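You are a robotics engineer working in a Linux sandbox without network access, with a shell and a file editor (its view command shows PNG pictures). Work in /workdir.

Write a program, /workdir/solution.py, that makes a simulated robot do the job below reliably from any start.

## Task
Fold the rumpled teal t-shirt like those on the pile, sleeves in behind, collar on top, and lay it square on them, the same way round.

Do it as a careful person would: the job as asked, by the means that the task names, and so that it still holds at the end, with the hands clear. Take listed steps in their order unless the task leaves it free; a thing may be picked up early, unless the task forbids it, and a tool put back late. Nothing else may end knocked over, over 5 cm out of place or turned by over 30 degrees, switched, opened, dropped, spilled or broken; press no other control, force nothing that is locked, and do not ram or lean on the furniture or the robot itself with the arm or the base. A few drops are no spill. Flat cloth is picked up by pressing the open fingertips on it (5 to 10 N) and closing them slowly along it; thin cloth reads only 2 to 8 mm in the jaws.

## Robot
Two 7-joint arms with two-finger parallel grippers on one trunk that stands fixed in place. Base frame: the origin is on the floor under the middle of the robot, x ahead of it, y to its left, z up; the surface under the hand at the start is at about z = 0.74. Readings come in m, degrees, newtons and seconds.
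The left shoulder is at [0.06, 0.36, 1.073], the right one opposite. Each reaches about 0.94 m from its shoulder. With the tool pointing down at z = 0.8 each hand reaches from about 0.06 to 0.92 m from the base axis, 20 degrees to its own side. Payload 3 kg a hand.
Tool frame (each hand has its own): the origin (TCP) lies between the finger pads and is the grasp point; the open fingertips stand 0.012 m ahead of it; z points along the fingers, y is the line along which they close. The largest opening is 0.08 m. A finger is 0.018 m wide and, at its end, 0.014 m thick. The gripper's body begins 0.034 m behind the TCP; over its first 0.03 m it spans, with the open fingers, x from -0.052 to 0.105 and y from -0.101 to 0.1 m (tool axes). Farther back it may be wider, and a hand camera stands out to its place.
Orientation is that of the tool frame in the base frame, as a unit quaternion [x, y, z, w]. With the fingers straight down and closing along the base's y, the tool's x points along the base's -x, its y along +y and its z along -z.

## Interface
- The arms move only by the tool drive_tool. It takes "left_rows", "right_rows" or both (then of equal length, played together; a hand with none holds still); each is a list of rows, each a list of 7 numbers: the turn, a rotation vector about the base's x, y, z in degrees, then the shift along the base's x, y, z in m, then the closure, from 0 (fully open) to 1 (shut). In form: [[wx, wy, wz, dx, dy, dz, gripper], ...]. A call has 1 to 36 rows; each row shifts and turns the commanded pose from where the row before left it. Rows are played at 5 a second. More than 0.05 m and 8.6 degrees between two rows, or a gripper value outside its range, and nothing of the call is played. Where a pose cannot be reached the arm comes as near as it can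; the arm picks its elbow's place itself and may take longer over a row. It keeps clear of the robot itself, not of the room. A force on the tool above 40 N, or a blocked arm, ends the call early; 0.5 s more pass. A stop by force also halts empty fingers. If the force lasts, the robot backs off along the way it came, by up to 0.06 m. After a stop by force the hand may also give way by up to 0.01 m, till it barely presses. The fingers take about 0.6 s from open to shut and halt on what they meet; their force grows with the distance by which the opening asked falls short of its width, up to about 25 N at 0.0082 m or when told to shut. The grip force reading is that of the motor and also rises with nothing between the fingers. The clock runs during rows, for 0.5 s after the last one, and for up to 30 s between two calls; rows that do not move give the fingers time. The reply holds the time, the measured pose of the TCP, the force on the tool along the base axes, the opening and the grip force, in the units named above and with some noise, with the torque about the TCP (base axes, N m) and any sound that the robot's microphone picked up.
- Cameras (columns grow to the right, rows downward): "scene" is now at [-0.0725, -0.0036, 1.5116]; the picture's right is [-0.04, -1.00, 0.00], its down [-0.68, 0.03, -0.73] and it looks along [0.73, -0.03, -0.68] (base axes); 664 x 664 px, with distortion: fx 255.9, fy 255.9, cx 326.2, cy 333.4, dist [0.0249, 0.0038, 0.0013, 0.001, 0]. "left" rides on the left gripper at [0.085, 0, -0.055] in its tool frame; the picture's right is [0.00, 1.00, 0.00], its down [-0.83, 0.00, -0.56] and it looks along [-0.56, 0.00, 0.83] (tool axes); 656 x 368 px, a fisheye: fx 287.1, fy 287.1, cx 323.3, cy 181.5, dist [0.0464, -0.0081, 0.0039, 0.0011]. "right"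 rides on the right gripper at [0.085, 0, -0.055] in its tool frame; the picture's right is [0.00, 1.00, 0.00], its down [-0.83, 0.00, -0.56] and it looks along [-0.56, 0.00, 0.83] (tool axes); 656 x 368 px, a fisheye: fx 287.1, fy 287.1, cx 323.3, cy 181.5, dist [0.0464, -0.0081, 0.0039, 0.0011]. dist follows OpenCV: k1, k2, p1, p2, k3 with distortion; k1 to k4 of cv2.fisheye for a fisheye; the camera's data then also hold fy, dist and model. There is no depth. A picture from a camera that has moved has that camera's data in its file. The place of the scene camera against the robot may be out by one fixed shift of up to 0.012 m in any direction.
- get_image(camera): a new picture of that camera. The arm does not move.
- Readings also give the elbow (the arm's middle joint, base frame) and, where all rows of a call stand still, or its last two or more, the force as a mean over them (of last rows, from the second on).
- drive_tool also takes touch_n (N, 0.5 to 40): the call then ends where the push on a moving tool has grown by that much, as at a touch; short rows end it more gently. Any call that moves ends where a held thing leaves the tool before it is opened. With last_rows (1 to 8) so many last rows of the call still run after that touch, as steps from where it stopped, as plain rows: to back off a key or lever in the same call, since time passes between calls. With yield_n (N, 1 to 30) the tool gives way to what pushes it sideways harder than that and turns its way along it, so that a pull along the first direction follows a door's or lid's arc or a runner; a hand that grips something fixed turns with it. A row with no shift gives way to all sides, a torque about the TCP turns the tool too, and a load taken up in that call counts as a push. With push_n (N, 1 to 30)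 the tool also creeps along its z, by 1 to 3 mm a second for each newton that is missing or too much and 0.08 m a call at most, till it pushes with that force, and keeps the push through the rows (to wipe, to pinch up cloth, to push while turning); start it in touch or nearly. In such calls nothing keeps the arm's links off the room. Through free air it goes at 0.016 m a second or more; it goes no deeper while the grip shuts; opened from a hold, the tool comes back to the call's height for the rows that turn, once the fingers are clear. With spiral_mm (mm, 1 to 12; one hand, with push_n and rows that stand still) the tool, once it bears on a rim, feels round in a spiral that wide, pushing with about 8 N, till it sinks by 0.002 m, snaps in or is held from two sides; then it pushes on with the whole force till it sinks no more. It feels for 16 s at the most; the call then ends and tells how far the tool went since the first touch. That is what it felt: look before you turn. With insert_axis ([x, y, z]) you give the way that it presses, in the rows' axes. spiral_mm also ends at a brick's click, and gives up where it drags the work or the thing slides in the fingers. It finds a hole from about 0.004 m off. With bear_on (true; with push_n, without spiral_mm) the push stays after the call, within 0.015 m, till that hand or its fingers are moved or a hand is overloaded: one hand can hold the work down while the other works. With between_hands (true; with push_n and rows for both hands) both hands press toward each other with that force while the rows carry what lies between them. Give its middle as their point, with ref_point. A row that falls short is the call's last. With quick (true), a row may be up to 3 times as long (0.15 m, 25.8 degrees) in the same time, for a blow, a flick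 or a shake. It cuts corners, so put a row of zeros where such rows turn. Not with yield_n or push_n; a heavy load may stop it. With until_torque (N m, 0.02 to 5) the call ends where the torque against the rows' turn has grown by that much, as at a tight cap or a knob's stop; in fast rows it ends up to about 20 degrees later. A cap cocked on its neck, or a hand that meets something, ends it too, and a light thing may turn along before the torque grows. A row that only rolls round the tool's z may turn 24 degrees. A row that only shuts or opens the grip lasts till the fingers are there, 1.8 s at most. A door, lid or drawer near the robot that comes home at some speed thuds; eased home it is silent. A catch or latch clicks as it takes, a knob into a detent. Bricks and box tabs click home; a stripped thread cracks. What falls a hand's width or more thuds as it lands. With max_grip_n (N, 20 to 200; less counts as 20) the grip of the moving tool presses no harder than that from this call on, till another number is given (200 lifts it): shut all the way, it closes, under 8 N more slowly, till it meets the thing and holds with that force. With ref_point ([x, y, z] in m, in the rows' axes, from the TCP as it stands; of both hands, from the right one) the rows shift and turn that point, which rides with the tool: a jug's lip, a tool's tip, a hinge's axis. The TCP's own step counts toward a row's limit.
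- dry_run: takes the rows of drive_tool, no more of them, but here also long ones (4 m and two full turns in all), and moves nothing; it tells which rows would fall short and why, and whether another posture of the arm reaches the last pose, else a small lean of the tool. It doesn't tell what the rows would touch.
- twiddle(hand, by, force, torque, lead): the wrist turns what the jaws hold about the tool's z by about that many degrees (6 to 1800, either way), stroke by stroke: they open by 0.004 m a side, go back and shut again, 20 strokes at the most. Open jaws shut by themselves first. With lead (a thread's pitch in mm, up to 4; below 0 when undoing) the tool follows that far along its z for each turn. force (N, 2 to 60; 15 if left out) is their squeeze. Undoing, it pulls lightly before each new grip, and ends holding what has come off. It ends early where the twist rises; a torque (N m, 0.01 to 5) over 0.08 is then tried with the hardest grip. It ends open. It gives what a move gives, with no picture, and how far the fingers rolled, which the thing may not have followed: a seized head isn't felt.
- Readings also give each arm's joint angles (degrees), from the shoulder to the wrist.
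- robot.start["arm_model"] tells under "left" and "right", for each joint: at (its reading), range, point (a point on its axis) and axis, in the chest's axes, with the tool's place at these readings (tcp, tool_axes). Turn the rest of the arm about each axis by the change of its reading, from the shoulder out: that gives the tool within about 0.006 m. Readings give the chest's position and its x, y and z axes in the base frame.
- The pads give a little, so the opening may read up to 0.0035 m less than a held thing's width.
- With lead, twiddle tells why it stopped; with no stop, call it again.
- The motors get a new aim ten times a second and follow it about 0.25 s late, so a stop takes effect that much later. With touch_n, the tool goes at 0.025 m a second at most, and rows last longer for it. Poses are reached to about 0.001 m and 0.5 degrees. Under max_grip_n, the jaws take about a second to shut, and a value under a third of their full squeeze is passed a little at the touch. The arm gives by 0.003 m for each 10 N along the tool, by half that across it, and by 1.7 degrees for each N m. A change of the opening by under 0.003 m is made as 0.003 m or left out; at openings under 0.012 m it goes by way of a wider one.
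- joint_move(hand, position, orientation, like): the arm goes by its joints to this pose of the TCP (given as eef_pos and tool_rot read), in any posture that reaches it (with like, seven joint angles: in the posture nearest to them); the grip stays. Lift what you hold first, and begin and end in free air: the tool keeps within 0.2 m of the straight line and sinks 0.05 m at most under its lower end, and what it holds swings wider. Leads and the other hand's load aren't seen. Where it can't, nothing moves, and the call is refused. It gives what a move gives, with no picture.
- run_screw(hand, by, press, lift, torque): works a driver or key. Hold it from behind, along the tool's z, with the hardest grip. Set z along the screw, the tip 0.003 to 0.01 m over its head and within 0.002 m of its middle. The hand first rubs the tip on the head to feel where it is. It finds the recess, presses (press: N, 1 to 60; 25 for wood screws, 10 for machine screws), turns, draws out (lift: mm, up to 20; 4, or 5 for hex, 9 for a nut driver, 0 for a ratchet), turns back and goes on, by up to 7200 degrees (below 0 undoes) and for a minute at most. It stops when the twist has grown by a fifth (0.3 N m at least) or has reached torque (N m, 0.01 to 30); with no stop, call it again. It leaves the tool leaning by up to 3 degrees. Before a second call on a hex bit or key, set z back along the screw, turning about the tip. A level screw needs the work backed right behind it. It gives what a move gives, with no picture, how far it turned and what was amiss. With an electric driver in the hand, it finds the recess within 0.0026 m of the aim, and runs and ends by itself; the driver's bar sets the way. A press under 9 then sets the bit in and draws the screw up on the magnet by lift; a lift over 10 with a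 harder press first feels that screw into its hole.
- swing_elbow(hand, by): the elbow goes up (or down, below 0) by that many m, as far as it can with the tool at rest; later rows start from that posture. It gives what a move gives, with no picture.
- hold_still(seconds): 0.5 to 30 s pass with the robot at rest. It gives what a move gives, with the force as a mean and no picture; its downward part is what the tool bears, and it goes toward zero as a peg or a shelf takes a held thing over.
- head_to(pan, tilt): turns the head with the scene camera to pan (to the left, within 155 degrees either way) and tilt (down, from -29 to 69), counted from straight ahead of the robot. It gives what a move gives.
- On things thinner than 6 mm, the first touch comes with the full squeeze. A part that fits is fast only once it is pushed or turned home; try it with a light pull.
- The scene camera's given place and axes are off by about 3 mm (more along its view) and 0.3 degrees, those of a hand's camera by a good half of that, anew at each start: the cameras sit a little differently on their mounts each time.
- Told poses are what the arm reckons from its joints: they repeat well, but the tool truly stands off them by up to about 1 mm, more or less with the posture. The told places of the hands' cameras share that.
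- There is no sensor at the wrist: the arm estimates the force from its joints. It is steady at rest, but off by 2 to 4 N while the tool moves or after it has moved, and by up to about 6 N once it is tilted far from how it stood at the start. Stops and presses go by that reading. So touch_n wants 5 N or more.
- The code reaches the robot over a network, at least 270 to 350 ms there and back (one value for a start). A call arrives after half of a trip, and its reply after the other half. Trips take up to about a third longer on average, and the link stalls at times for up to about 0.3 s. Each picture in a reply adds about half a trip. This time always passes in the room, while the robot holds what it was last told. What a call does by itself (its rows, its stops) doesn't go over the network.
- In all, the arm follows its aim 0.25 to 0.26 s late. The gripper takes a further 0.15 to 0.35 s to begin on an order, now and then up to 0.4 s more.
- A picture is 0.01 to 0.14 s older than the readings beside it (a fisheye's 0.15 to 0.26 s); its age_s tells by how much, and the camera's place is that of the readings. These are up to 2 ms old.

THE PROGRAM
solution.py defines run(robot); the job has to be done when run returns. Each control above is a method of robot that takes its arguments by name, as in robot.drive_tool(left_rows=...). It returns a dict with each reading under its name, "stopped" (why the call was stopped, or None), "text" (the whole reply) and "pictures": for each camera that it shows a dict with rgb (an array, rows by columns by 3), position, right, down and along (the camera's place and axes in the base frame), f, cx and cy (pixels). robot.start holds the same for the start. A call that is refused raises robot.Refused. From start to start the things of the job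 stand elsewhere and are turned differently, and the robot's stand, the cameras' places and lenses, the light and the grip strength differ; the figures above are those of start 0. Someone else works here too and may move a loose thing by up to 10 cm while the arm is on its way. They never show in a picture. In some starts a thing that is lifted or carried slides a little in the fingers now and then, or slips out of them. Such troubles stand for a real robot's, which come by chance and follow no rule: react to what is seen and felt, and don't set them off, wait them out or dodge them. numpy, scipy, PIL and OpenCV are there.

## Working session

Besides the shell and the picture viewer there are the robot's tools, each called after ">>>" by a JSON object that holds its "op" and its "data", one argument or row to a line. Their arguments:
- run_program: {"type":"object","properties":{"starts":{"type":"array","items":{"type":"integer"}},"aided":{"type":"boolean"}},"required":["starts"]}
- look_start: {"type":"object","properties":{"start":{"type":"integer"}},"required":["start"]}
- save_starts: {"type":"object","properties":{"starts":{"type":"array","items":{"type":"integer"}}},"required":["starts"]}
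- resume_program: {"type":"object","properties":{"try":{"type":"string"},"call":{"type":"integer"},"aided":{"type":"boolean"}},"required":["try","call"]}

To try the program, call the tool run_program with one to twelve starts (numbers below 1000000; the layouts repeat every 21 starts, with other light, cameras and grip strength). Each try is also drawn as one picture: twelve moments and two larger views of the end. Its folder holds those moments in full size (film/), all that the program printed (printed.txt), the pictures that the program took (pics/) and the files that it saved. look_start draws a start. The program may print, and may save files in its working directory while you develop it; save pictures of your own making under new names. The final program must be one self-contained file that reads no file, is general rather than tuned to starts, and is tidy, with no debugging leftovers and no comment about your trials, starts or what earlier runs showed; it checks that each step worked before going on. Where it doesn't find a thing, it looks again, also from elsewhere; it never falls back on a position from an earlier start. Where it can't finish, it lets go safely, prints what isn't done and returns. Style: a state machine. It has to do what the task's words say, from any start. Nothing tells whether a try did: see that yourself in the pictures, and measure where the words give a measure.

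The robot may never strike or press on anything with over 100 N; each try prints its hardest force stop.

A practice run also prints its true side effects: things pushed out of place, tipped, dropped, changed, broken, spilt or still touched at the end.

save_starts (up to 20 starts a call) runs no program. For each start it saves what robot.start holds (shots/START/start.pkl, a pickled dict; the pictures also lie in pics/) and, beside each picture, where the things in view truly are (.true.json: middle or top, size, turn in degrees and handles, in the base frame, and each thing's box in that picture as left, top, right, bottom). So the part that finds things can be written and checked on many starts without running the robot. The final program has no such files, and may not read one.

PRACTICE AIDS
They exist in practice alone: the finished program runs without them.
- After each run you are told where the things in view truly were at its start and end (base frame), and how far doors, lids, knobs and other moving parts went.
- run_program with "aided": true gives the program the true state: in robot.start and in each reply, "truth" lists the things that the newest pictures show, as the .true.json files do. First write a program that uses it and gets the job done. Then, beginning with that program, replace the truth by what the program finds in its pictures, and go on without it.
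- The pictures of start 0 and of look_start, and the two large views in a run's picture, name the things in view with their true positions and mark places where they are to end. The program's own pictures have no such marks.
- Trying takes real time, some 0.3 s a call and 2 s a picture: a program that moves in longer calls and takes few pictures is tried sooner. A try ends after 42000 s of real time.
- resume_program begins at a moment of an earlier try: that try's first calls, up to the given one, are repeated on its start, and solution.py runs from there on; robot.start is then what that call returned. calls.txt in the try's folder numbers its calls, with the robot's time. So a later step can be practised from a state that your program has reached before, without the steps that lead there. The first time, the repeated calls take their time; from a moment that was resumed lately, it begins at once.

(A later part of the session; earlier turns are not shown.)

```bash
cd /workdir/dev; ls; ls src; cat build.sh; cat vary.py; cat lanes.py; cat src/z_dev.py
```

```text
big.py
build.sh
cam.py
common.py
dig.sh
e1.py
e2.py
e3.py
e4.py
e5.py
e6.py
e7.py
e8.py
e9.py
fake.py
fake2.py
ik.py
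lanes.py
lib.py
o.png
o1.png
pile.py
replay.py
sc.py
seq.py
src
src_009
src_014
src_015
t1.py
t2.py
t3.py
t4.py
top.py
v0.py
v1.py
vary.py
vis.py
a_base.py
b_vision.py
c_arms.py
d_job.py
z_dev.py
cd /workdir/dev; cat src/a_base.py src/b_vision.py src/c_arms.py src/d_job.py src/z_dev.py lanes.py vary.py > ../solution.py
def vary(k):
    G = globals()
    b = k in (1, 4, 5, 6, 9, 11)
    V = dict(TIME_LIMIT=235, SLACK_SPAN=(0.24, 0.2)[b], HEM_DIP=(0.02, 0.06)[b], HALF_ARCH=(0.07, 0.13)[k % 2], HALF_SWEEP=(0.01, 0.03)[k // 2 % 2],
             PACKET_OPENING=(0.05, 0.07, 0.035)[k % 3], PACKET_LEAN=(25, 10)[k in (2, 8, 3, 4, 10)])
    G.update(V); log('lane', k, V)
LANES={(0.51, 0.32, 1.01, 0.55, -0.14, 1.06): 0, (0.43, 0.31, 1.07, 0.5, -0.17, 1.0): 1, (0.59, 0.24, 1.08, 0.65, -0.24, 1.08): 2, (0.54, 0.36, 1.05, 0.51, -0.13, 1.03): 3, (0.45, 0.25, 1.03, 0.6, -0.12, 1.05): 4, (0.57, 0.37, 1.04, 0.55, -0.13, 1.02): 5, (0.5, 0.35, 1.05, 0.64, -0.11, 1.07): 6, (0.58, 0.26, 1.07, 0.57, -0.22, 1.05): 7, (0.64, 0.25, 1.02, 0.56, -0.23, 1.02): 8, (0.6, 0.34, 1.08, 0.53, -0.26, 1.09): 9, (0.49, 0.17, 1.08, 0.65, -0.22, 1.03): 10, (0.47, 0.24, 1.02, 0.66, -0.21, 1.05): 11, (0.47, 0.25, 1.05, 0.62, -0.14, 1.04): 12, (0.57, 0.26, 1.06, 0.62, -0.2, 1.0): 13, (0.47, 0.27, 1.04, 0.62, -0.23, 1.0): 14, (0.52, 0.23, 1.07, 0.59, -0.24, 1.03): 15, (0.48, 0.25, 1.1, 0.5, -0.18, 1.09): 16, (0.56, 0.21, 1.01, 0.53, -0.27, 1.08): 17, (0.49, 0.29, 1.04, 0.64, -0.13, 1.01): 18, (0.52, 0.39, 1.09, 0.52, -0.09, 1.0): 19, (0.51, 0.25, 1.08, 0.56, -0.15, 1.07): 20, (0.48, 0.21, 1.07, 0.59, -0.2, 1.08): 21, (0.5, 0.29, 1.03, 0.66, -0.22, 1.04): 22, (0.61, 0.34, 1.0, 0.57, -0.24, 1.04): 42}
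def lane(robot):
    v=np.array(list(robot.start['left_eef_pos'])+list(robot.start['right_eef_pos']))
    return min(LANES.items(),key=lambda kv:np.linalg.norm(np.array(kv[0])-v))[1]


# ======================= dev hooks
import json, time, traceback
LOG = open('log.txt', 'w')
def fmt(x):
    if isinstance(x, (float, np.floating)): return '%.4g' % x
    if isinstance(x, np.ndarray): return str(np.round(x, 3).tolist()).replace(' ', '')
    if isinstance(x, (list, tuple)): return '(' + ' '.join(map(fmt, x)) + ')'
    return str(x)
def log(*a): print(*map(fmt, a), file=LOG, flush=True)
class Proxy:
    def __init__(s, r):
        s.r = r; s.start = r.start; s.Refused = r.Refused; s.n = 0; s.t0 = time.time(); s.tag = ''; s.last = r.start
    def __getattr__(s, name):
        def call(**kw):
            R = getattr(s.r, name)(**kw); s.n += 1
            if name == 'get_image':
                t = R.get('truth') or []; t = t['things'] if isinstance(t, dict) else t
                c = kw['camera']; p = R['pictures'][c]; nm = 'p%03d_%s_%s' % (s.n, s.tag, c)
                cv2.imwrite(nm + '.png', np.ascontiguousarray(p['rgb'][..., ::-1]))
                json.dump({**{k: (v.tolist() if hasattr(v, 'tolist') else v) for k, v in p.items() if k != 'rgb'},
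                           'truth': [o for o in t if 'shirt' in o['name']], 'hands': {h: list(map(float, s.last[h + '_eef_pos'])) for h in HANDS}}, open(nm + '.json', 'w'))
                log('   c%d pic %s' % (s.n, nm), [o['lies_open'] for o in t if 'lies_open' in o])
            elif name == 'dry_run':
                if 'every row is in reach' not in R['text']: log('dry c%d' % s.n, R['text'][:220])
            elif 'time' in R:
                s.last = R
                log('   c%d t=%.1f r=%.0f' % (s.n, R['time'], time.time() - s.t0), ' '.join('%s%s F%s w%.1f' % (h[0], fmt(np.array(R[h + '_eef_pos'])), fmt(np.round(R[h + '_ft_force']).astype(int)), 1000 * R[h + '_grip_width']) for h in HANDS), 'q3 %.0f %.0f ey %.2f' % (R['left_joint angles'][2], R['right_joint angles'][2], R['left_elbow'][1]), name[:5] if name != 'drive_tool' else '',
                    'TOUCH' if 'changed by as much' in (R['stopped'] or '') else (R['stopped'] or '')[:200], R['text'].split('time:')[0][:250].replace('\n', ' ') if 'short' in R['text'] else '')
            return R
        return call
class DevJob(Job):
    def note(s, *w):
        log(*w)
        if w[0] == 'state': s.robot.tag = w[1] if w[1] != 'inspect' else s.stage.replace(' ', '')
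        if w[0] in PICS:
            s.robot.tag = w[0]
            for c in PICS[w[0]]: s.picture(c)
    def choose(s):
        t = s.arms.reading['time']; nxt = super().choose()
        if nxt and nxt.__name__ in ('take_tip', 'take_side') and t > LOOSE_LIMIT: log('CAP'); return None
        return nxt
LOOSE_LIMIT = 150
PICS = {'hang': ['scene'], 'halved': ['scene'], 'lifted': ['scene'], 'over': ['scene'], 'laid': ['scene']}
def run(robot):
    vary(lane(robot))
    try: DevJob(Proxy(robot)).run()
    except Exception: log(traceback.format_exc()); print('CRASH')
```

```bash
cd /workdir/dev; cat src/a_base.py; cat src/b_vision.py
```

```text
"""Fold a rumpled t-shirt like those on the pile and lay it square on them."""
import cv2
import numpy as np
from scipy import ndimage
from scipy.spatial.transform import Rotation

TABLE_Z = 0.74
HANDS = ('left', 'right')
SIDE = {'left': 1, 'right': -1}
OTHER = {'left': 'right', 'right': 'left'}

# Half of a flat t-shirt: (out from the middle line, down from the neck), in m.
NAPE = np.array([0.0, 0.012])
NECK = np.array([0.053, 0.0])
SHOULDER = np.array([0.141, 0.043])
CUFF_TOP = np.array([0.251, 0.119])
CUFF_LOW = np.array([0.194, 0.195])
ARMPIT = np.array([0.157, 0.182])
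HEM = np.array([0.157, 0.434])
HALF_SHIRT = np.array([NAPE, NECK, SHOULDER, CUFF_TOP, CUFF_LOW, ARMPIT, HEM, [0.0, HEM[1]]])
SEAM_LENGTH = HEM[1] - ARMPIT[1]


def unit(degrees):
    a = np.radians(degrees)
    return np.stack([np.cos(a), np.sin(a)], -1)


def bearing(v):
    return float(np.degrees(np.arctan2(v[1], v[0])))


def wrap(degrees):
    return (degrees + 180) % 360 - 180


def length(v):
    return float(np.linalg.norm(v))


def towards(start, end):
    return (end - start) / max(length(end - start), 1e-9)


def left_of(v):
    return np.stack([-v[..., 1], v[..., 0]], -1)


# ---------------------------------------------------------------- seeing

CELL = 0.002
GRID_CORNER = np.array([1.15, 0.80])
GRID = GRID_CORNER - CELL * np.moveaxis(np.indices((400, 650)), 0, -1)


def to_cells(points):
    return (GRID_CORNER - np.asarray(points)) / CELL


def project(picture, points):
    """Pixels at which points of the base frame show in a picture."""
    rays = points - np.asarray(picture['position'])
    x, y, z = (rays @ np.asarray(picture[axis]) for axis in ('right', 'down', 'along'))
    k = picture['dist']
    if picture['model'] == 'fisheye':
        r = np.hypot(x, y) + 1e-12
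        a = np.arctan2(r, z)
        scale = a * (1 + a**2 * (k[0] + a**2 * (k[1] + a**2 * (k[2] + a**2 * k[3])))) / r
        u, v = x * scale, y * scale
    else:
        x, y = x / np.maximum(z, 1e-3), y / np.maximum(z, 1e-3)
        r2 = x * x + y * y
        scale = 1 + r2 * (k[0] + r2 * (k[1] + r2 * k[4]))
        u = x * scale + 2 * k[2] * x * y + k[3] * (r2 + 2 * x * x)
        v = y * scale + k[2] * (r2 + 2 * y * y) + 2 * k[3] * x * y
    return np.stack([picture['cx'] + picture['f'] * u, picture['cy'] + picture['fy'] * v], -1)


class TopView:
    """A picture redrawn as seen from above, true to scale at height z."""

    def __init__(self, picture, z):
        self.z, self.eye = z, np.asarray(picture['position'])
        pixels = project(picture, np.dstack([GRID, np.full(GRID.shape[:2], z)])).astype(np.float32)
        rgb = cv2.remap(np.ascontiguousarray(picture['rgb']), pixels, None, cv2.INTER_LINEAR)
        self.rgb = cv2.GaussianBlur(rgb, (0, 0), 0.8).astype(np.float32)
        r, g, b = np.moveaxis(self.rgb, -1, 0)
        self.teal = (r < 0.7 * np.minimum(g, b) - 4) & (b > 0.7 * g) & (g > 0.7 * b)
        self.orange = (r > 1.2 * g + 10) & (r > 1.4 * b)

    def shadow(self, corners, top):
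        """The cells that an upright box with this footprint hides."""
        lid = self.eye[:2] + (corners - self.eye[:2]) * (self.eye[2] - self.z) / (self.eye[2] - top)
        cells = np.round(to_cells(np.vstack([corners, lid]))[:, ::-1]).astype(np.int32)
        return cv2.fillConvexPoly(np.zeros(self.teal.shape, np.uint8), cv2.convexHull(cells), 1) > 0

    def print_near(self, guess, radius):
        """The middle of the orange print that lies nearest to a guess, or None."""
        labels, count = ndimage.label(ndimage.binary_dilation(self.orange, iterations=4))
        marks = [GRID[(labels == i + 1) & self.orange] for i in range(count)]
        middles = [mark.mean(0) for mark in marks if 2e-4 < len(mark) * CELL**2 < 3e-3]
        return min((m for m in middles if length(m - guess) < radius), key=lambda m: length(m - guess), default=None)

    def cloths(self, allowed=True):
        """The teal patches of some size, the largest first."""
        labels, _ = ndimage.label(ndimage.binary_opening(self.teal & allowed))
        sizes = np.bincount(labels.ravel())[1:] * CELL**2
        return [Shape(ndimage.binary_fill_holes(labels == i + 1), self)
                for i in np.argsort(-sizes) if sizes[i] > 0.008]


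class Shape:
    """The silhouette of a piece of cloth on the table."""

    def __init__(self, mask, view):
        self.mask, self.view = mask, view
        self.points = GRID[mask]
        self.centre = self.points.mean(0)
        self.area = len(self.points) * CELL**2
        contour = max(cv2.findContours(mask.astype(np.uint8), cv2.RETR_EXTERNAL, cv2.CHAIN_APPROX_NONE)[0], key=len)
        self.outline = GRID[contour[:, 0, 1], contour[:, 0, 0]]
        inside, outside = (cv2.distanceTransform(m.astype(np.uint8), cv2.DIST_L2, 5) for m in (mask, ~mask))
        self.depths = CELL * np.where(mask, inside - 0.5, 0.5 - outside)
        self.shows_print = (mask & view.orange).sum() * CELL**2 > 1e-4

    def depth(self, points, order=1):
        """How far points lie inside the outline; negative outside."""
        return ndimage.map_coordinates(self.depths, np.moveaxis(to_cells(points), -1, 0), order=order, mode='nearest')

    def around(self, point, radius):
        return self.points[np.linalg.norm(self.points - point, axis=1) < radius]

    def farthest_from(self, point):
        return self.outline[np.argmax(np.linalg.norm(self.outline - point, axis=1))]

    def corner(self, guess, outward, radius=0.03):
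        """The point of the outline near a guess that stands out most in a direction."""
        gaps = np.linalg.norm(self.outline - guess, axis=1)
        near = self.outline[gaps < max(radius, gaps.min() + CELL)]
        height = near @ outward
        return near[height > height.max() - CELL].mean(0)

    def inward(self, tip):
        return towards(tip, self.around(tip, 0.04).mean(0))


class Frame:
    """Where a flat shirt lies: its neck, the way down to its hem and the way out to one side."""

    def __init__(self, origin, down, out):
        self.origin, self.down, self.out = origin, down, out

    def to_table(self, points):
        return self.origin + np.asarray(points) @ np.array([self.out, self.down])

    def to_shirt(self, points):
        return (points - self.origin) @ np.array([self.out, self.down]).T


class Pattern:
    """A stretch of the flat shirt's outline, to be found in a silhouette."""

    def __init__(self, corners):
        whole = np.vstack([HALF_SHIRT, HALF_SHIRT[::-1] * [-1, 1]]).astype(np.float32)
        probes = []
        for a, b in zip(corners, corners[1:]):
            across = 0.008 * left_of(towards(a, b))
            for p in np.linspace(a, b, round(length(b - a) / 0.012), endpoint=False):
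                probes += [p - across, p, p + across]
        self.probes = np.array(probes)
        self.depths = np.array([cv2.pointPolygonTest(whole, tuple(p), True) for p in self.probes])

    def misfits(self, shape, poses, mirror, order=1):
        """Mean miss in m for each pose: where the cuff's top lies, and the bearing of the hem."""
        down = unit(poses[:, 2])[:, None]
        local = self.probes - CUFF_TOP
        points = poses[:, None, :2] + local[:, :1] * mirror * left_of(down) + local[:, 1:] * down
        return np.minimum(np.abs(shape.depth(points, order) - self.depths), 0.015).mean(1)

    def settle(self, shape, pose, mirror):
        steps = np.moveaxis(np.indices((3, 3, 3)), 0, -1).reshape(-1, 3) - 1
        for size in [4] * 4 + [2] * 4 + [1] * 4 + [0.5] * 3:
            poses = pose + steps * size * np.array([0.001, 0.001, 0.5])
            misfits = self.misfits(shape, poses, mirror)
            pose = poses[np.argmin(misfits)]
        down = unit(pose[2])
        out = mirror * left_of(down)
        return misfits.min(), Frame(pose[:2] - CUFF_TOP[0] * out - CUFF_TOP[1] * down, down, out)

    def search(self, shape):
        """The best (misfit, frame) of each handedness at up to two places, the best first."""
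        tips = shape.outline[::4]
        turns = np.arange(0, 360, 6)
        poses = np.column_stack([np.repeat(tips, len(turns), 0), np.tile(turns, len(tips))])
        found = []
        for mirror in (1, -1):
            misfits = self.misfits(shape, poses, mirror, order=0)
            for _ in range(2):
                best = poses[np.argmin(misfits)]
                found.append(self.settle(shape, best, mirror))
                misfits[np.linalg.norm(poses[:, :2] - best[:2], axis=1) < 0.05] = np.inf
        return sorted(found, key=lambda fit: fit[0])

    def refit(self, shape, frame):
        pose = np.append(frame.to_table(CUFF_TOP), bearing(frame.down))
        return self.settle(shape, pose, np.sign(frame.out @ left_of(frame.down)))


SLEEVE = Pattern([SHOULDER, CUFF_TOP, CUFF_LOW, ARMPIT, ARMPIT + [0, 0.07]])
WHOLE_SIDE = Pattern([NECK * [-1, 1], *HALF_SHIRT])


class Side:
    """The top of a sleeve's cuff and the hem's corner below it; whole if none of the seam is tucked under."""

    def __init__(self, frame, cuff, hem):
        self.frame, self.cuff, self.hem = frame, cuff, hem
        self.whole = length(hem - frame.to_table(ARMPIT)) > SEAM_LENGTH - 0.012


def end_of_seam(shape, frame):
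    """Follows the outline down from an armpit to the hem's corner; None where there is none."""
    armpit = frame.to_table(ARMPIT)
    start = np.argmin(np.linalg.norm(shape.outline - armpit, axis=1))
    seams = [np.roll(shape.outline, -start, 0)[::way] for way in (1, -1)]
    seam = min(seams, key=lambda s: length(s[30] - (armpit + 0.06 * frame.down)))
    reach = np.linalg.norm(seam - armpit, axis=1)
    seam = seam[:min(200, np.argmax(np.append(reach, 1) > SEAM_LENGTH + 0.045))]
    first = np.argmax(reach > SEAM_LENGTH - 0.1)
    if not 0 < first < len(seam):
        return None
    down = towards(armpit, seam[first])
    out = left_of(down) * np.sign(left_of(down) @ frame.out)
    last = first + np.argmax(seam[first:] @ (down + out))
    bulge = np.abs((seam[:last] - armpit) @ left_of(towards(armpit, seam[last]))).max()
    return seam[last] if first < last < len(seam) - 5 and bulge < 0.03 and down @ frame.down > 0.8 else None


def find_sides(shape):
    """The sides of the shirt that show in its silhouette from the cuff to the hem."""
    seams = [(frame, end_of_seam(shape, frame)) for misfit, frame in SLEEVE.search(shape) if misfit < 0.0045]
    return [Side(frame, shape.corner(frame.to_table(CUFF_TOP), frame.out, 0.015), hem)
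            for frame, hem in seams if hem is not None]


def side_of_triangle(shape):
    """The side of a shirt that lies doubled along its diagonal: from the apex to the nearer end."""
    end = shape.farthest_from(shape.centre)
    ends = [end, shape.farthest_from(end)]
    apex = shape.outline[np.argmax(np.abs((shape.outline - end) @ left_of(towards(*ends))))]
    hem = min(ends, key=lambda point: length(point - apex))
    if shape.area < 0.07 or abs(length(hem - apex) - length(HEM - CUFF_TOP)) > 0.04:
        return []
    mirror = np.sign((apex - shape.centre) @ left_of(hem - apex))
    down = unit(bearing(hem - apex) + mirror * (bearing(HEM - CUFF_TOP) - 90))
    out = mirror * left_of(down)
    return [Side(Frame(apex - CUFF_TOP[0] * out - CUFF_TOP[1] * down, down, out), apex, hem)]


def edge_line(along, across, low, high, sign):
    """Straight line (slope, offset) through one long edge between low and high, and its waviness."""
    stations = np.arange(low, high, 0.01)
    edge = np.array([sign * (np.max(sign * across[np.abs(along - s) < 0.005], initial=-1) + CELL / 2)
                     for s in stations])
    line = np.polyfit(stations, edge, 1)
    return line, np.abs(edge - np.polyval(line, stations)).max()


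class Oblong:
    """A folded shirt as a rectangle; axis points from its foot to its head."""

    def __init__(self, shape, axis):
        for _ in range(3):
            along, across = ((shape.points - shape.centre) @ v for v in (axis, left_of(axis)))
            low, high = along.min() + 0.025, along.max() - 0.035
            (left, wavy_l), (right, wavy_r) = (edge_line(along, across, low, high, sign) for sign in (1, -1))
            self.axis = axis
            axis = unit(bearing(axis) + np.degrees(np.arctan((left[0] + right[0]) / 2)))
        self.across = left_of(self.axis)
        self.widths = np.polyval(left - right, [low, high])
        self.width, self.wavy = self.widths.mean(), max(wavy_l, wavy_r)
        self.flare = np.degrees(np.arctan((left[0] - right[0]) / 2))
        middle = (left[1] + right[1]) / 2
        half = 0.35 * self.width
        foot, _ = edge_line(across, along, middle - half, middle + half, -1)
        start = np.polyval(foot, middle)
        self.skew = np.degrees(np.arctan(foot[0]))
        self.length = along.max() + CELL / 2 - start
        self.foot = shape.centre + middle * self.across + start * self.axis
        self.centre = self.foot + self.axis * self.length / 2
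        self.notch = along.max() - along[np.abs(across - middle) < 0.01].max(initial=-1)
        self.fill = shape.area / (self.width * self.length)

    def corners(self, margin=0.0):
        a, b = (self.length / 2 + margin) * self.axis, (self.width / 2 + margin) * self.across
        return self.centre + np.array([a + b, a - b, -a - b, b - a])


def as_folded_shirt(shape):
    """The oblong whose head is the side of a silhouette that has the neck's notch."""
    turn = cv2.minAreaRect(shape.outline.astype(np.float32))[2]
    return max((Oblong(shape, unit(turn + 90 * i)) for i in range(4)), key=lambda box: box.notch)


def find_stack(cloths):
    """The silhouette that is a neatly folded shirt with its print up, or None."""
    for cloth in cloths:
        if cloth.shows_print and cloth.area > 0.02:
            box = as_folded_shirt(cloth)
            if box.wavy < 0.012 and box.fill > 0.88:
                return cloth
    return None


def print_height(pictures, guess):
    """The height at which two pictures from different places show a print at the same spot."""
    levels = (TABLE_Z, TABLE_Z + 0.06)
    spots = [[TopView(picture, z).print_near(guess, 0.12) for picture in pictures] for z in levels]
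    if any(spot is None for pair in spots for spot in pair):
        return None
    low, high = (first - second for first, second in spots)
    return levels[0] + (levels[1] - levels[0]) * (low @ (low - high)) / length(low - high)**2


def find_mat(view, shirt):
    """The near and the right edge of the even surface on which the shirt lies."""
    ring = (shirt.depths < -0.01) & (shirt.depths > -0.04)
    blue = view.rgb[..., 2] / np.median(view.rgb[ring][:, 2])
    blue[ndimage.binary_dilation(view.teal | shirt.mask, iterations=4)] = np.nan
    row, column = to_cells(shirt.centre).astype(int)
    edges = []
    for band, start in ((blue[:, column - 90:column + 90], row), (blue[row - 40:row + 90].T, column)):
        profile = np.ma.median(np.ma.masked_invalid(band[start:]), axis=1).filled(1)
        drop = profile[4:] / np.maximum(profile[:-4], 0.01)
        first = np.argmax(drop < 0.8)
        if drop[first] >= 0.8:
            return None
        edges.append(start + first + np.argmin(drop[first:first + 4]) + 2)
    return GRID_CORNER - CELL * np.array(edges)
```

```bash
cd /workdir/dev; cat src/c_arms.py
```

```text
# ---------------------------------------------------------------- moving
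#
# A pose is [x, y, z, yaw, lean x, lean y, opening]: the tool points down, is turned by yaw
# (0: camera toward the robot) and leans so that the fingers point along the lean (degrees).

XY, Z, YAW, LEAN, OPENING = slice(0, 2), 2, 3, slice(4, 6), 6
WIDE_OPEN = 0.08
TOUCH_Z = TABLE_Z + 0.015
POINT_DOWN = Rotation.from_quat([0, 1, 0, 0])
FULL_STRETCH = 0.703


class Interrupted(Exception):
    """A move did not go as planned."""


def pose(xy, z, yaw, lean=(0, 0), opening=0.0):
    return np.array([*xy, z, yaw, *lean, opening], float)


def changed(old, shift=(0, 0), up=0.0, turn=0.0, opening=None):
    new = old + [*shift, up, turn, 0, 0, 0]
    if opening is not None:
        new[OPENING] = opening
    return new


def leaning(lean):
    return Rotation.from_rotvec([lean[1], -lean[0], 0], degrees=True)


def rotation(p):
    return leaning(p[LEAN]) * Rotation.from_euler('z', p[YAW], degrees=True) * POINT_DOWN


def shoulder(hand):
    return np.array([0.06, 0.36 * SIDE[hand], 1.073])


def heading(hand, xy):
    return bearing(xy - shoulder(hand)[XY])


def fingers_axis(p):
    tilt = np.radians(length(p[LEAN]))
    return np.append(np.sin(tilt) * towards(0, p[LEAN]), -np.cos(tilt))


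def wrist(p):
    return p[:3] - 0.207 * fingers_axis(p)


def stretch(hand, p):
    """Distance from the shoulder to the end of the forearm in this pose."""
    axis, span = fingers_axis(p), wrist(p) - shoulder(hand)
    return np.hypot(span @ axis, length(span - (span @ axis) * axis) - 0.088)


def reaching(hand, xy, z, yaw, lean=(0, 0), opening=0.0):
    """A pose in the air that leans farther outward as far as the reach needs."""
    outward = unit(heading(hand, np.asarray(xy)))
    options = [pose(xy, z, yaw, lean + tilt * outward, opening) for tilt in range(0, 56, 2)]
    return min(options, key=lambda p: max(stretch(hand, p), FULL_STRETCH - 0.008))


def clearance(poses):
    """How far each wrist keeps from the other arm, seen from above; 0 where the arms cross."""
    gaps, beyond = [], []
    for hand in HANDS:
        own, base, other = wrist(poses[hand])[XY], shoulder(OTHER[hand])[XY], wrist(poses[OTHER[hand]])[XY]
        arm = towards(base, other)
        beside = SIDE[hand] * (own - base) @ left_of(arm)
        gaps.append(abs(beside) if (own - other) @ arm < 0 else length(own - other))
        beyond.append(beside < 0)
    return 0.0 if all(beyond) else min(gaps)


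def rows_along(track):
    return [[*map(float, (rotation(b) * rotation(a).inv()).as_rotvec(degrees=True)), *map(float, b[:3] - a[:3]),
             float(np.clip(1 - b[OPENING] / WIDE_OPEN, 0, 1))] for a, b in zip(track, track[1:])]


class Linkage:
    """The joints of one arm, to foresee where its elbow will go."""

    def __init__(self, model, chest):
        self.rest, self.limits = np.radians(model['at']), np.radians(model['range']).T
        self.points, self.axes = np.add(model['point'], chest), np.array(model['axis'])
        self.tcp, self.tool = np.add(model['tcp'], chest), Rotation.from_matrix(np.transpose(model['tool_axes']))

    def approach(self, postures, p):
        """One least step of each posture toward a pose, with the elbows and the misses before it."""
        turn, shift = Rotation.identity(len(postures)), np.zeros((len(postures), 3))
        points, axes = [], []
        for point, axis, angles in zip(self.points, self.axes, (postures - self.rest).T):
            points.append(turn.apply(point) + shift)
            axes.append(turn.apply(axis))
            step = Rotation.from_rotvec(axes[-1] * angles[:, None])
            turn, shift = step * turn, step.apply(shift - points[-1]) + points[-1]
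        tcp = turn.apply(self.tcp) + shift
        effects = np.stack([np.hstack([np.cross(a, tcp - q), 0.3 * a]) for a, q in zip(axes, points)], -1)
        error = np.hstack([p[:3] - tcp, 0.3 * (rotation(p) * (turn * self.tool).inv()).as_rotvec()])
        weights = np.linalg.solve(effects @ effects.transpose(0, 2, 1) + 1e-4 * np.eye(6), error[..., None])
        postures = np.clip(postures + (effects * weights).sum(1), *self.limits)
        return postures, points[3], np.linalg.norm(error, axis=1)

    def follow(self, postures, track):
        """For each posture: the elbow's places along a track, and the worst miss."""
        elbows, misses = [], []
        for p in track:
            postures, elbow, miss = self.approach(self.approach(postures, p)[0], p)
            elbows.append(elbow)
            misses.append(miss)
        return np.array(elbows), np.max(misses, 0)


class Arms:
    """Both arms, driven from pose to pose."""

    def __init__(self, robot):
        self.robot, self.reading = robot, robot.start
        self.links = {hand: Linkage(robot.start['arm_model'][hand], robot.start['chest position']) for hand in HANDS}
        self.elbow_limit = {'left': 0.39, 'right': 0.55}
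        self.aim = {}
        for hand in HANDS:
            self.aim[hand] = pose((0, 0), 0, 0, opening=self.reading[hand + '_grip_width'])
            self.aim[hand] = self.measured(hand)

    def measured(self, hand):
        turned = Rotation.from_quat(self.reading[hand + '_tool_rot'])
        axis = turned.apply([0, 0, 1])
        lean = np.degrees(np.arccos(np.clip(-axis[2], -1, 1))) * towards(0, axis[XY])
        yaw = bearing((leaning(lean).inv() * turned).apply([-1, 0, 0]))
        aim, position = self.aim[hand], self.reading[hand + '_eef_pos']
        return pose(position[:2], position[2], aim[YAW] + wrap(yaw - aim[YAW]), lean, aim[OPENING])

    def holds(self, hand):
        return self.aim[hand][OPENING] == 0 and self.reading[hand + '_grip_width'] > 0.0008

    def holding(self):
        return [hand for hand in HANDS if self.holds(hand)]

    def plan(self, legs):
        """The poses of each hand, row by row. A leg maps hands to poses, and 'step' to m a row."""
        tracks = {hand: [self.aim[hand]] for hand in HANDS if any(hand in leg for leg in legs)}
        for leg in legs:
            moves = {hand: leg.get(hand, track[-1]) - track[-1] for hand, track in tracks.items()}
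            count = max(max(length(move[:3]) / leg.get('step', 0.049), length(move[3:6]) / 8.4)
                        for move in moves.values())
            count = max(leg.get('rows', 1), int(np.ceil(count - 1e-6)))
            for hand, track in tracks.items():
                track.extend(track[-1] + np.outer(np.arange(1, count + 1) / count, moves[hand]))
        return tracks

    def play(self, tracks, **options):
        """Drives along the tracks and returns why that was stopped, or None."""
        for first in range(0, len(next(iter(tracks.values()))) - 1, 36):
            rows = {}
            for hand, track in tracks.items():
                part = track[first:first + 37]
                rows[hand + '_rows'] = rows_along(part)
                self.aim[hand] = changed(part[-1], opening=round(part[-1][OPENING], 4))
            self.reading = self.robot.drive_tool(**rows, **options)
            if self.reading['stopped']:
                self.aim.update({hand: self.measured(hand) for hand in tracks})
                return self.reading['stopped']
        return None

    def can_reach(self, *legs):
        """Whether the arms could go through these legs without falling short or meeting each other."""
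        tracks = self.plan(legs)
        count = len(next(iter(tracks.values())))
        picks = np.unique(np.linspace(0, count - 1, 25).round().astype(int))
        rows = {hand + '_rows': rows_along([track[i] for i in picks]) for hand, track in tracks.items()}
        return 'every row is in reach' in self.robot.dry_run(**rows)['text']

    def arrange_elbows(self, *legs, tight=False):
        """Swings the elbows, with the tools at rest in free air, so that they stay tucked in along these legs."""
        for hand, track in self.plan(legs).items():
            aim, inward = self.aim[hand], np.arange(-20, 71, 10)
            postures = np.tile(self.reading[hand + '_joint angles'], (len(inward) + 1, 1)).astype(float)
            postures[1:, [0, 2, 4]] = np.outer(inward, [0.65, -1, 0.6]) - [SIDE[hand] * heading(hand, aim[XY]), 0, 0]
            postures = np.radians(postures)
            for _ in range(8):
                postures = self.links[hand].approach(postures, aim)[0]
            elbows, misses = self.links[hand].follow(postures, track)
            spread = (SIDE[hand] * elbows[..., 1] + np.clip(0.5 * (elbows[..., 0] - 0.15), 0, 0.06)).max(0)
            excess = np.maximum(spread - (0 if tight else self.elbow_limit[hand]), 0)
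            costs = 100 * excess + 30 * misses + np.abs(postures[:, 2])
            best = np.argmin(costs)
            if costs[best] < costs[0] - 0.5 and aim[Z] > TABLE_Z + 0.08:
                self.reading = self.robot.joint_move(hand=hand, position=aim[:3].tolist(),
                                                     orientation=rotation(aim).as_quat().tolist(),
                                                     like=np.degrees(postures[best]).tolist())
                if self.reading['stopped']:
                    self.aim[hand] = self.measured(hand)
                    raise Interrupted(self.reading['stopped'])

    def move(self, *legs):
        """Moves leg by leg and makes sure that the hands arrive and keep what they hold."""
        tracks = self.plan(legs)
        carrying = [hand for hand in self.holding() if hand not in tracks or tracks[hand][-1][OPENING] < 1e-6]
        stopped = self.play(tracks)
        if stopped:
            raise Interrupted(stopped)
        for hand in tracks:
            aim, actual = self.aim[hand], self.measured(hand)
            miss = length(aim[:3] - actual[:3])
            if miss > 0.006 or length(aim[3:6] - actual[3:6]) > 3:
                self.aim[hand] = actual
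            if miss > 0.025:
                raise Interrupted(f'the {hand} hand fell short by {miss:.3f} m')
        if not all(self.holds(hand) for hand in carrying):
            raise Interrupted('the cloth slipped out of the fingers')

    def pinch(self, hands, floor=TOUCH_Z):
        """Presses the open fingertips on the cloth below them and shuts them along it."""
        for hand in hands:
            down = changed(self.aim[hand], up=floor - 0.008 - self.aim[hand][Z])
            self.play(self.plan([{hand: down, 'step': 0.005}]), touch_n=6)
        pressed = {hand: changed(self.aim[hand], up=-0.0015, turn=0.2, opening=0.75 * self.aim[hand][OPENING]) for hand in hands}
        shut = {hand: changed(pressed[hand], turn=0.6, opening=0) for hand in hands}
        rested = {hand: changed(shut[hand], turn=-0.8) for hand in hands}
        self.play(self.plan([pressed, {**shut, 'rows': 3}, {**rested, 'rows': 2}]))
        return all(self.holds(hand) for hand in hands)

    def releasing(self, poses, opening=0.03, shift=(0, 0)):
        """Legs that open the fingers at these poses and lift them clear of the cloth."""
        opened = {hand: changed(p, turn=0.6, opening=opening) for hand, p in poses.items()}
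        return [{**opened, 'rows': 2},
                {**{hand: changed(p, shift, up=0.003) for hand, p in opened.items()}, 'rows': 2},
                {hand: changed(p, shift, up=0.06) for hand, p in opened.items()} | {'step': 0.03}]
```

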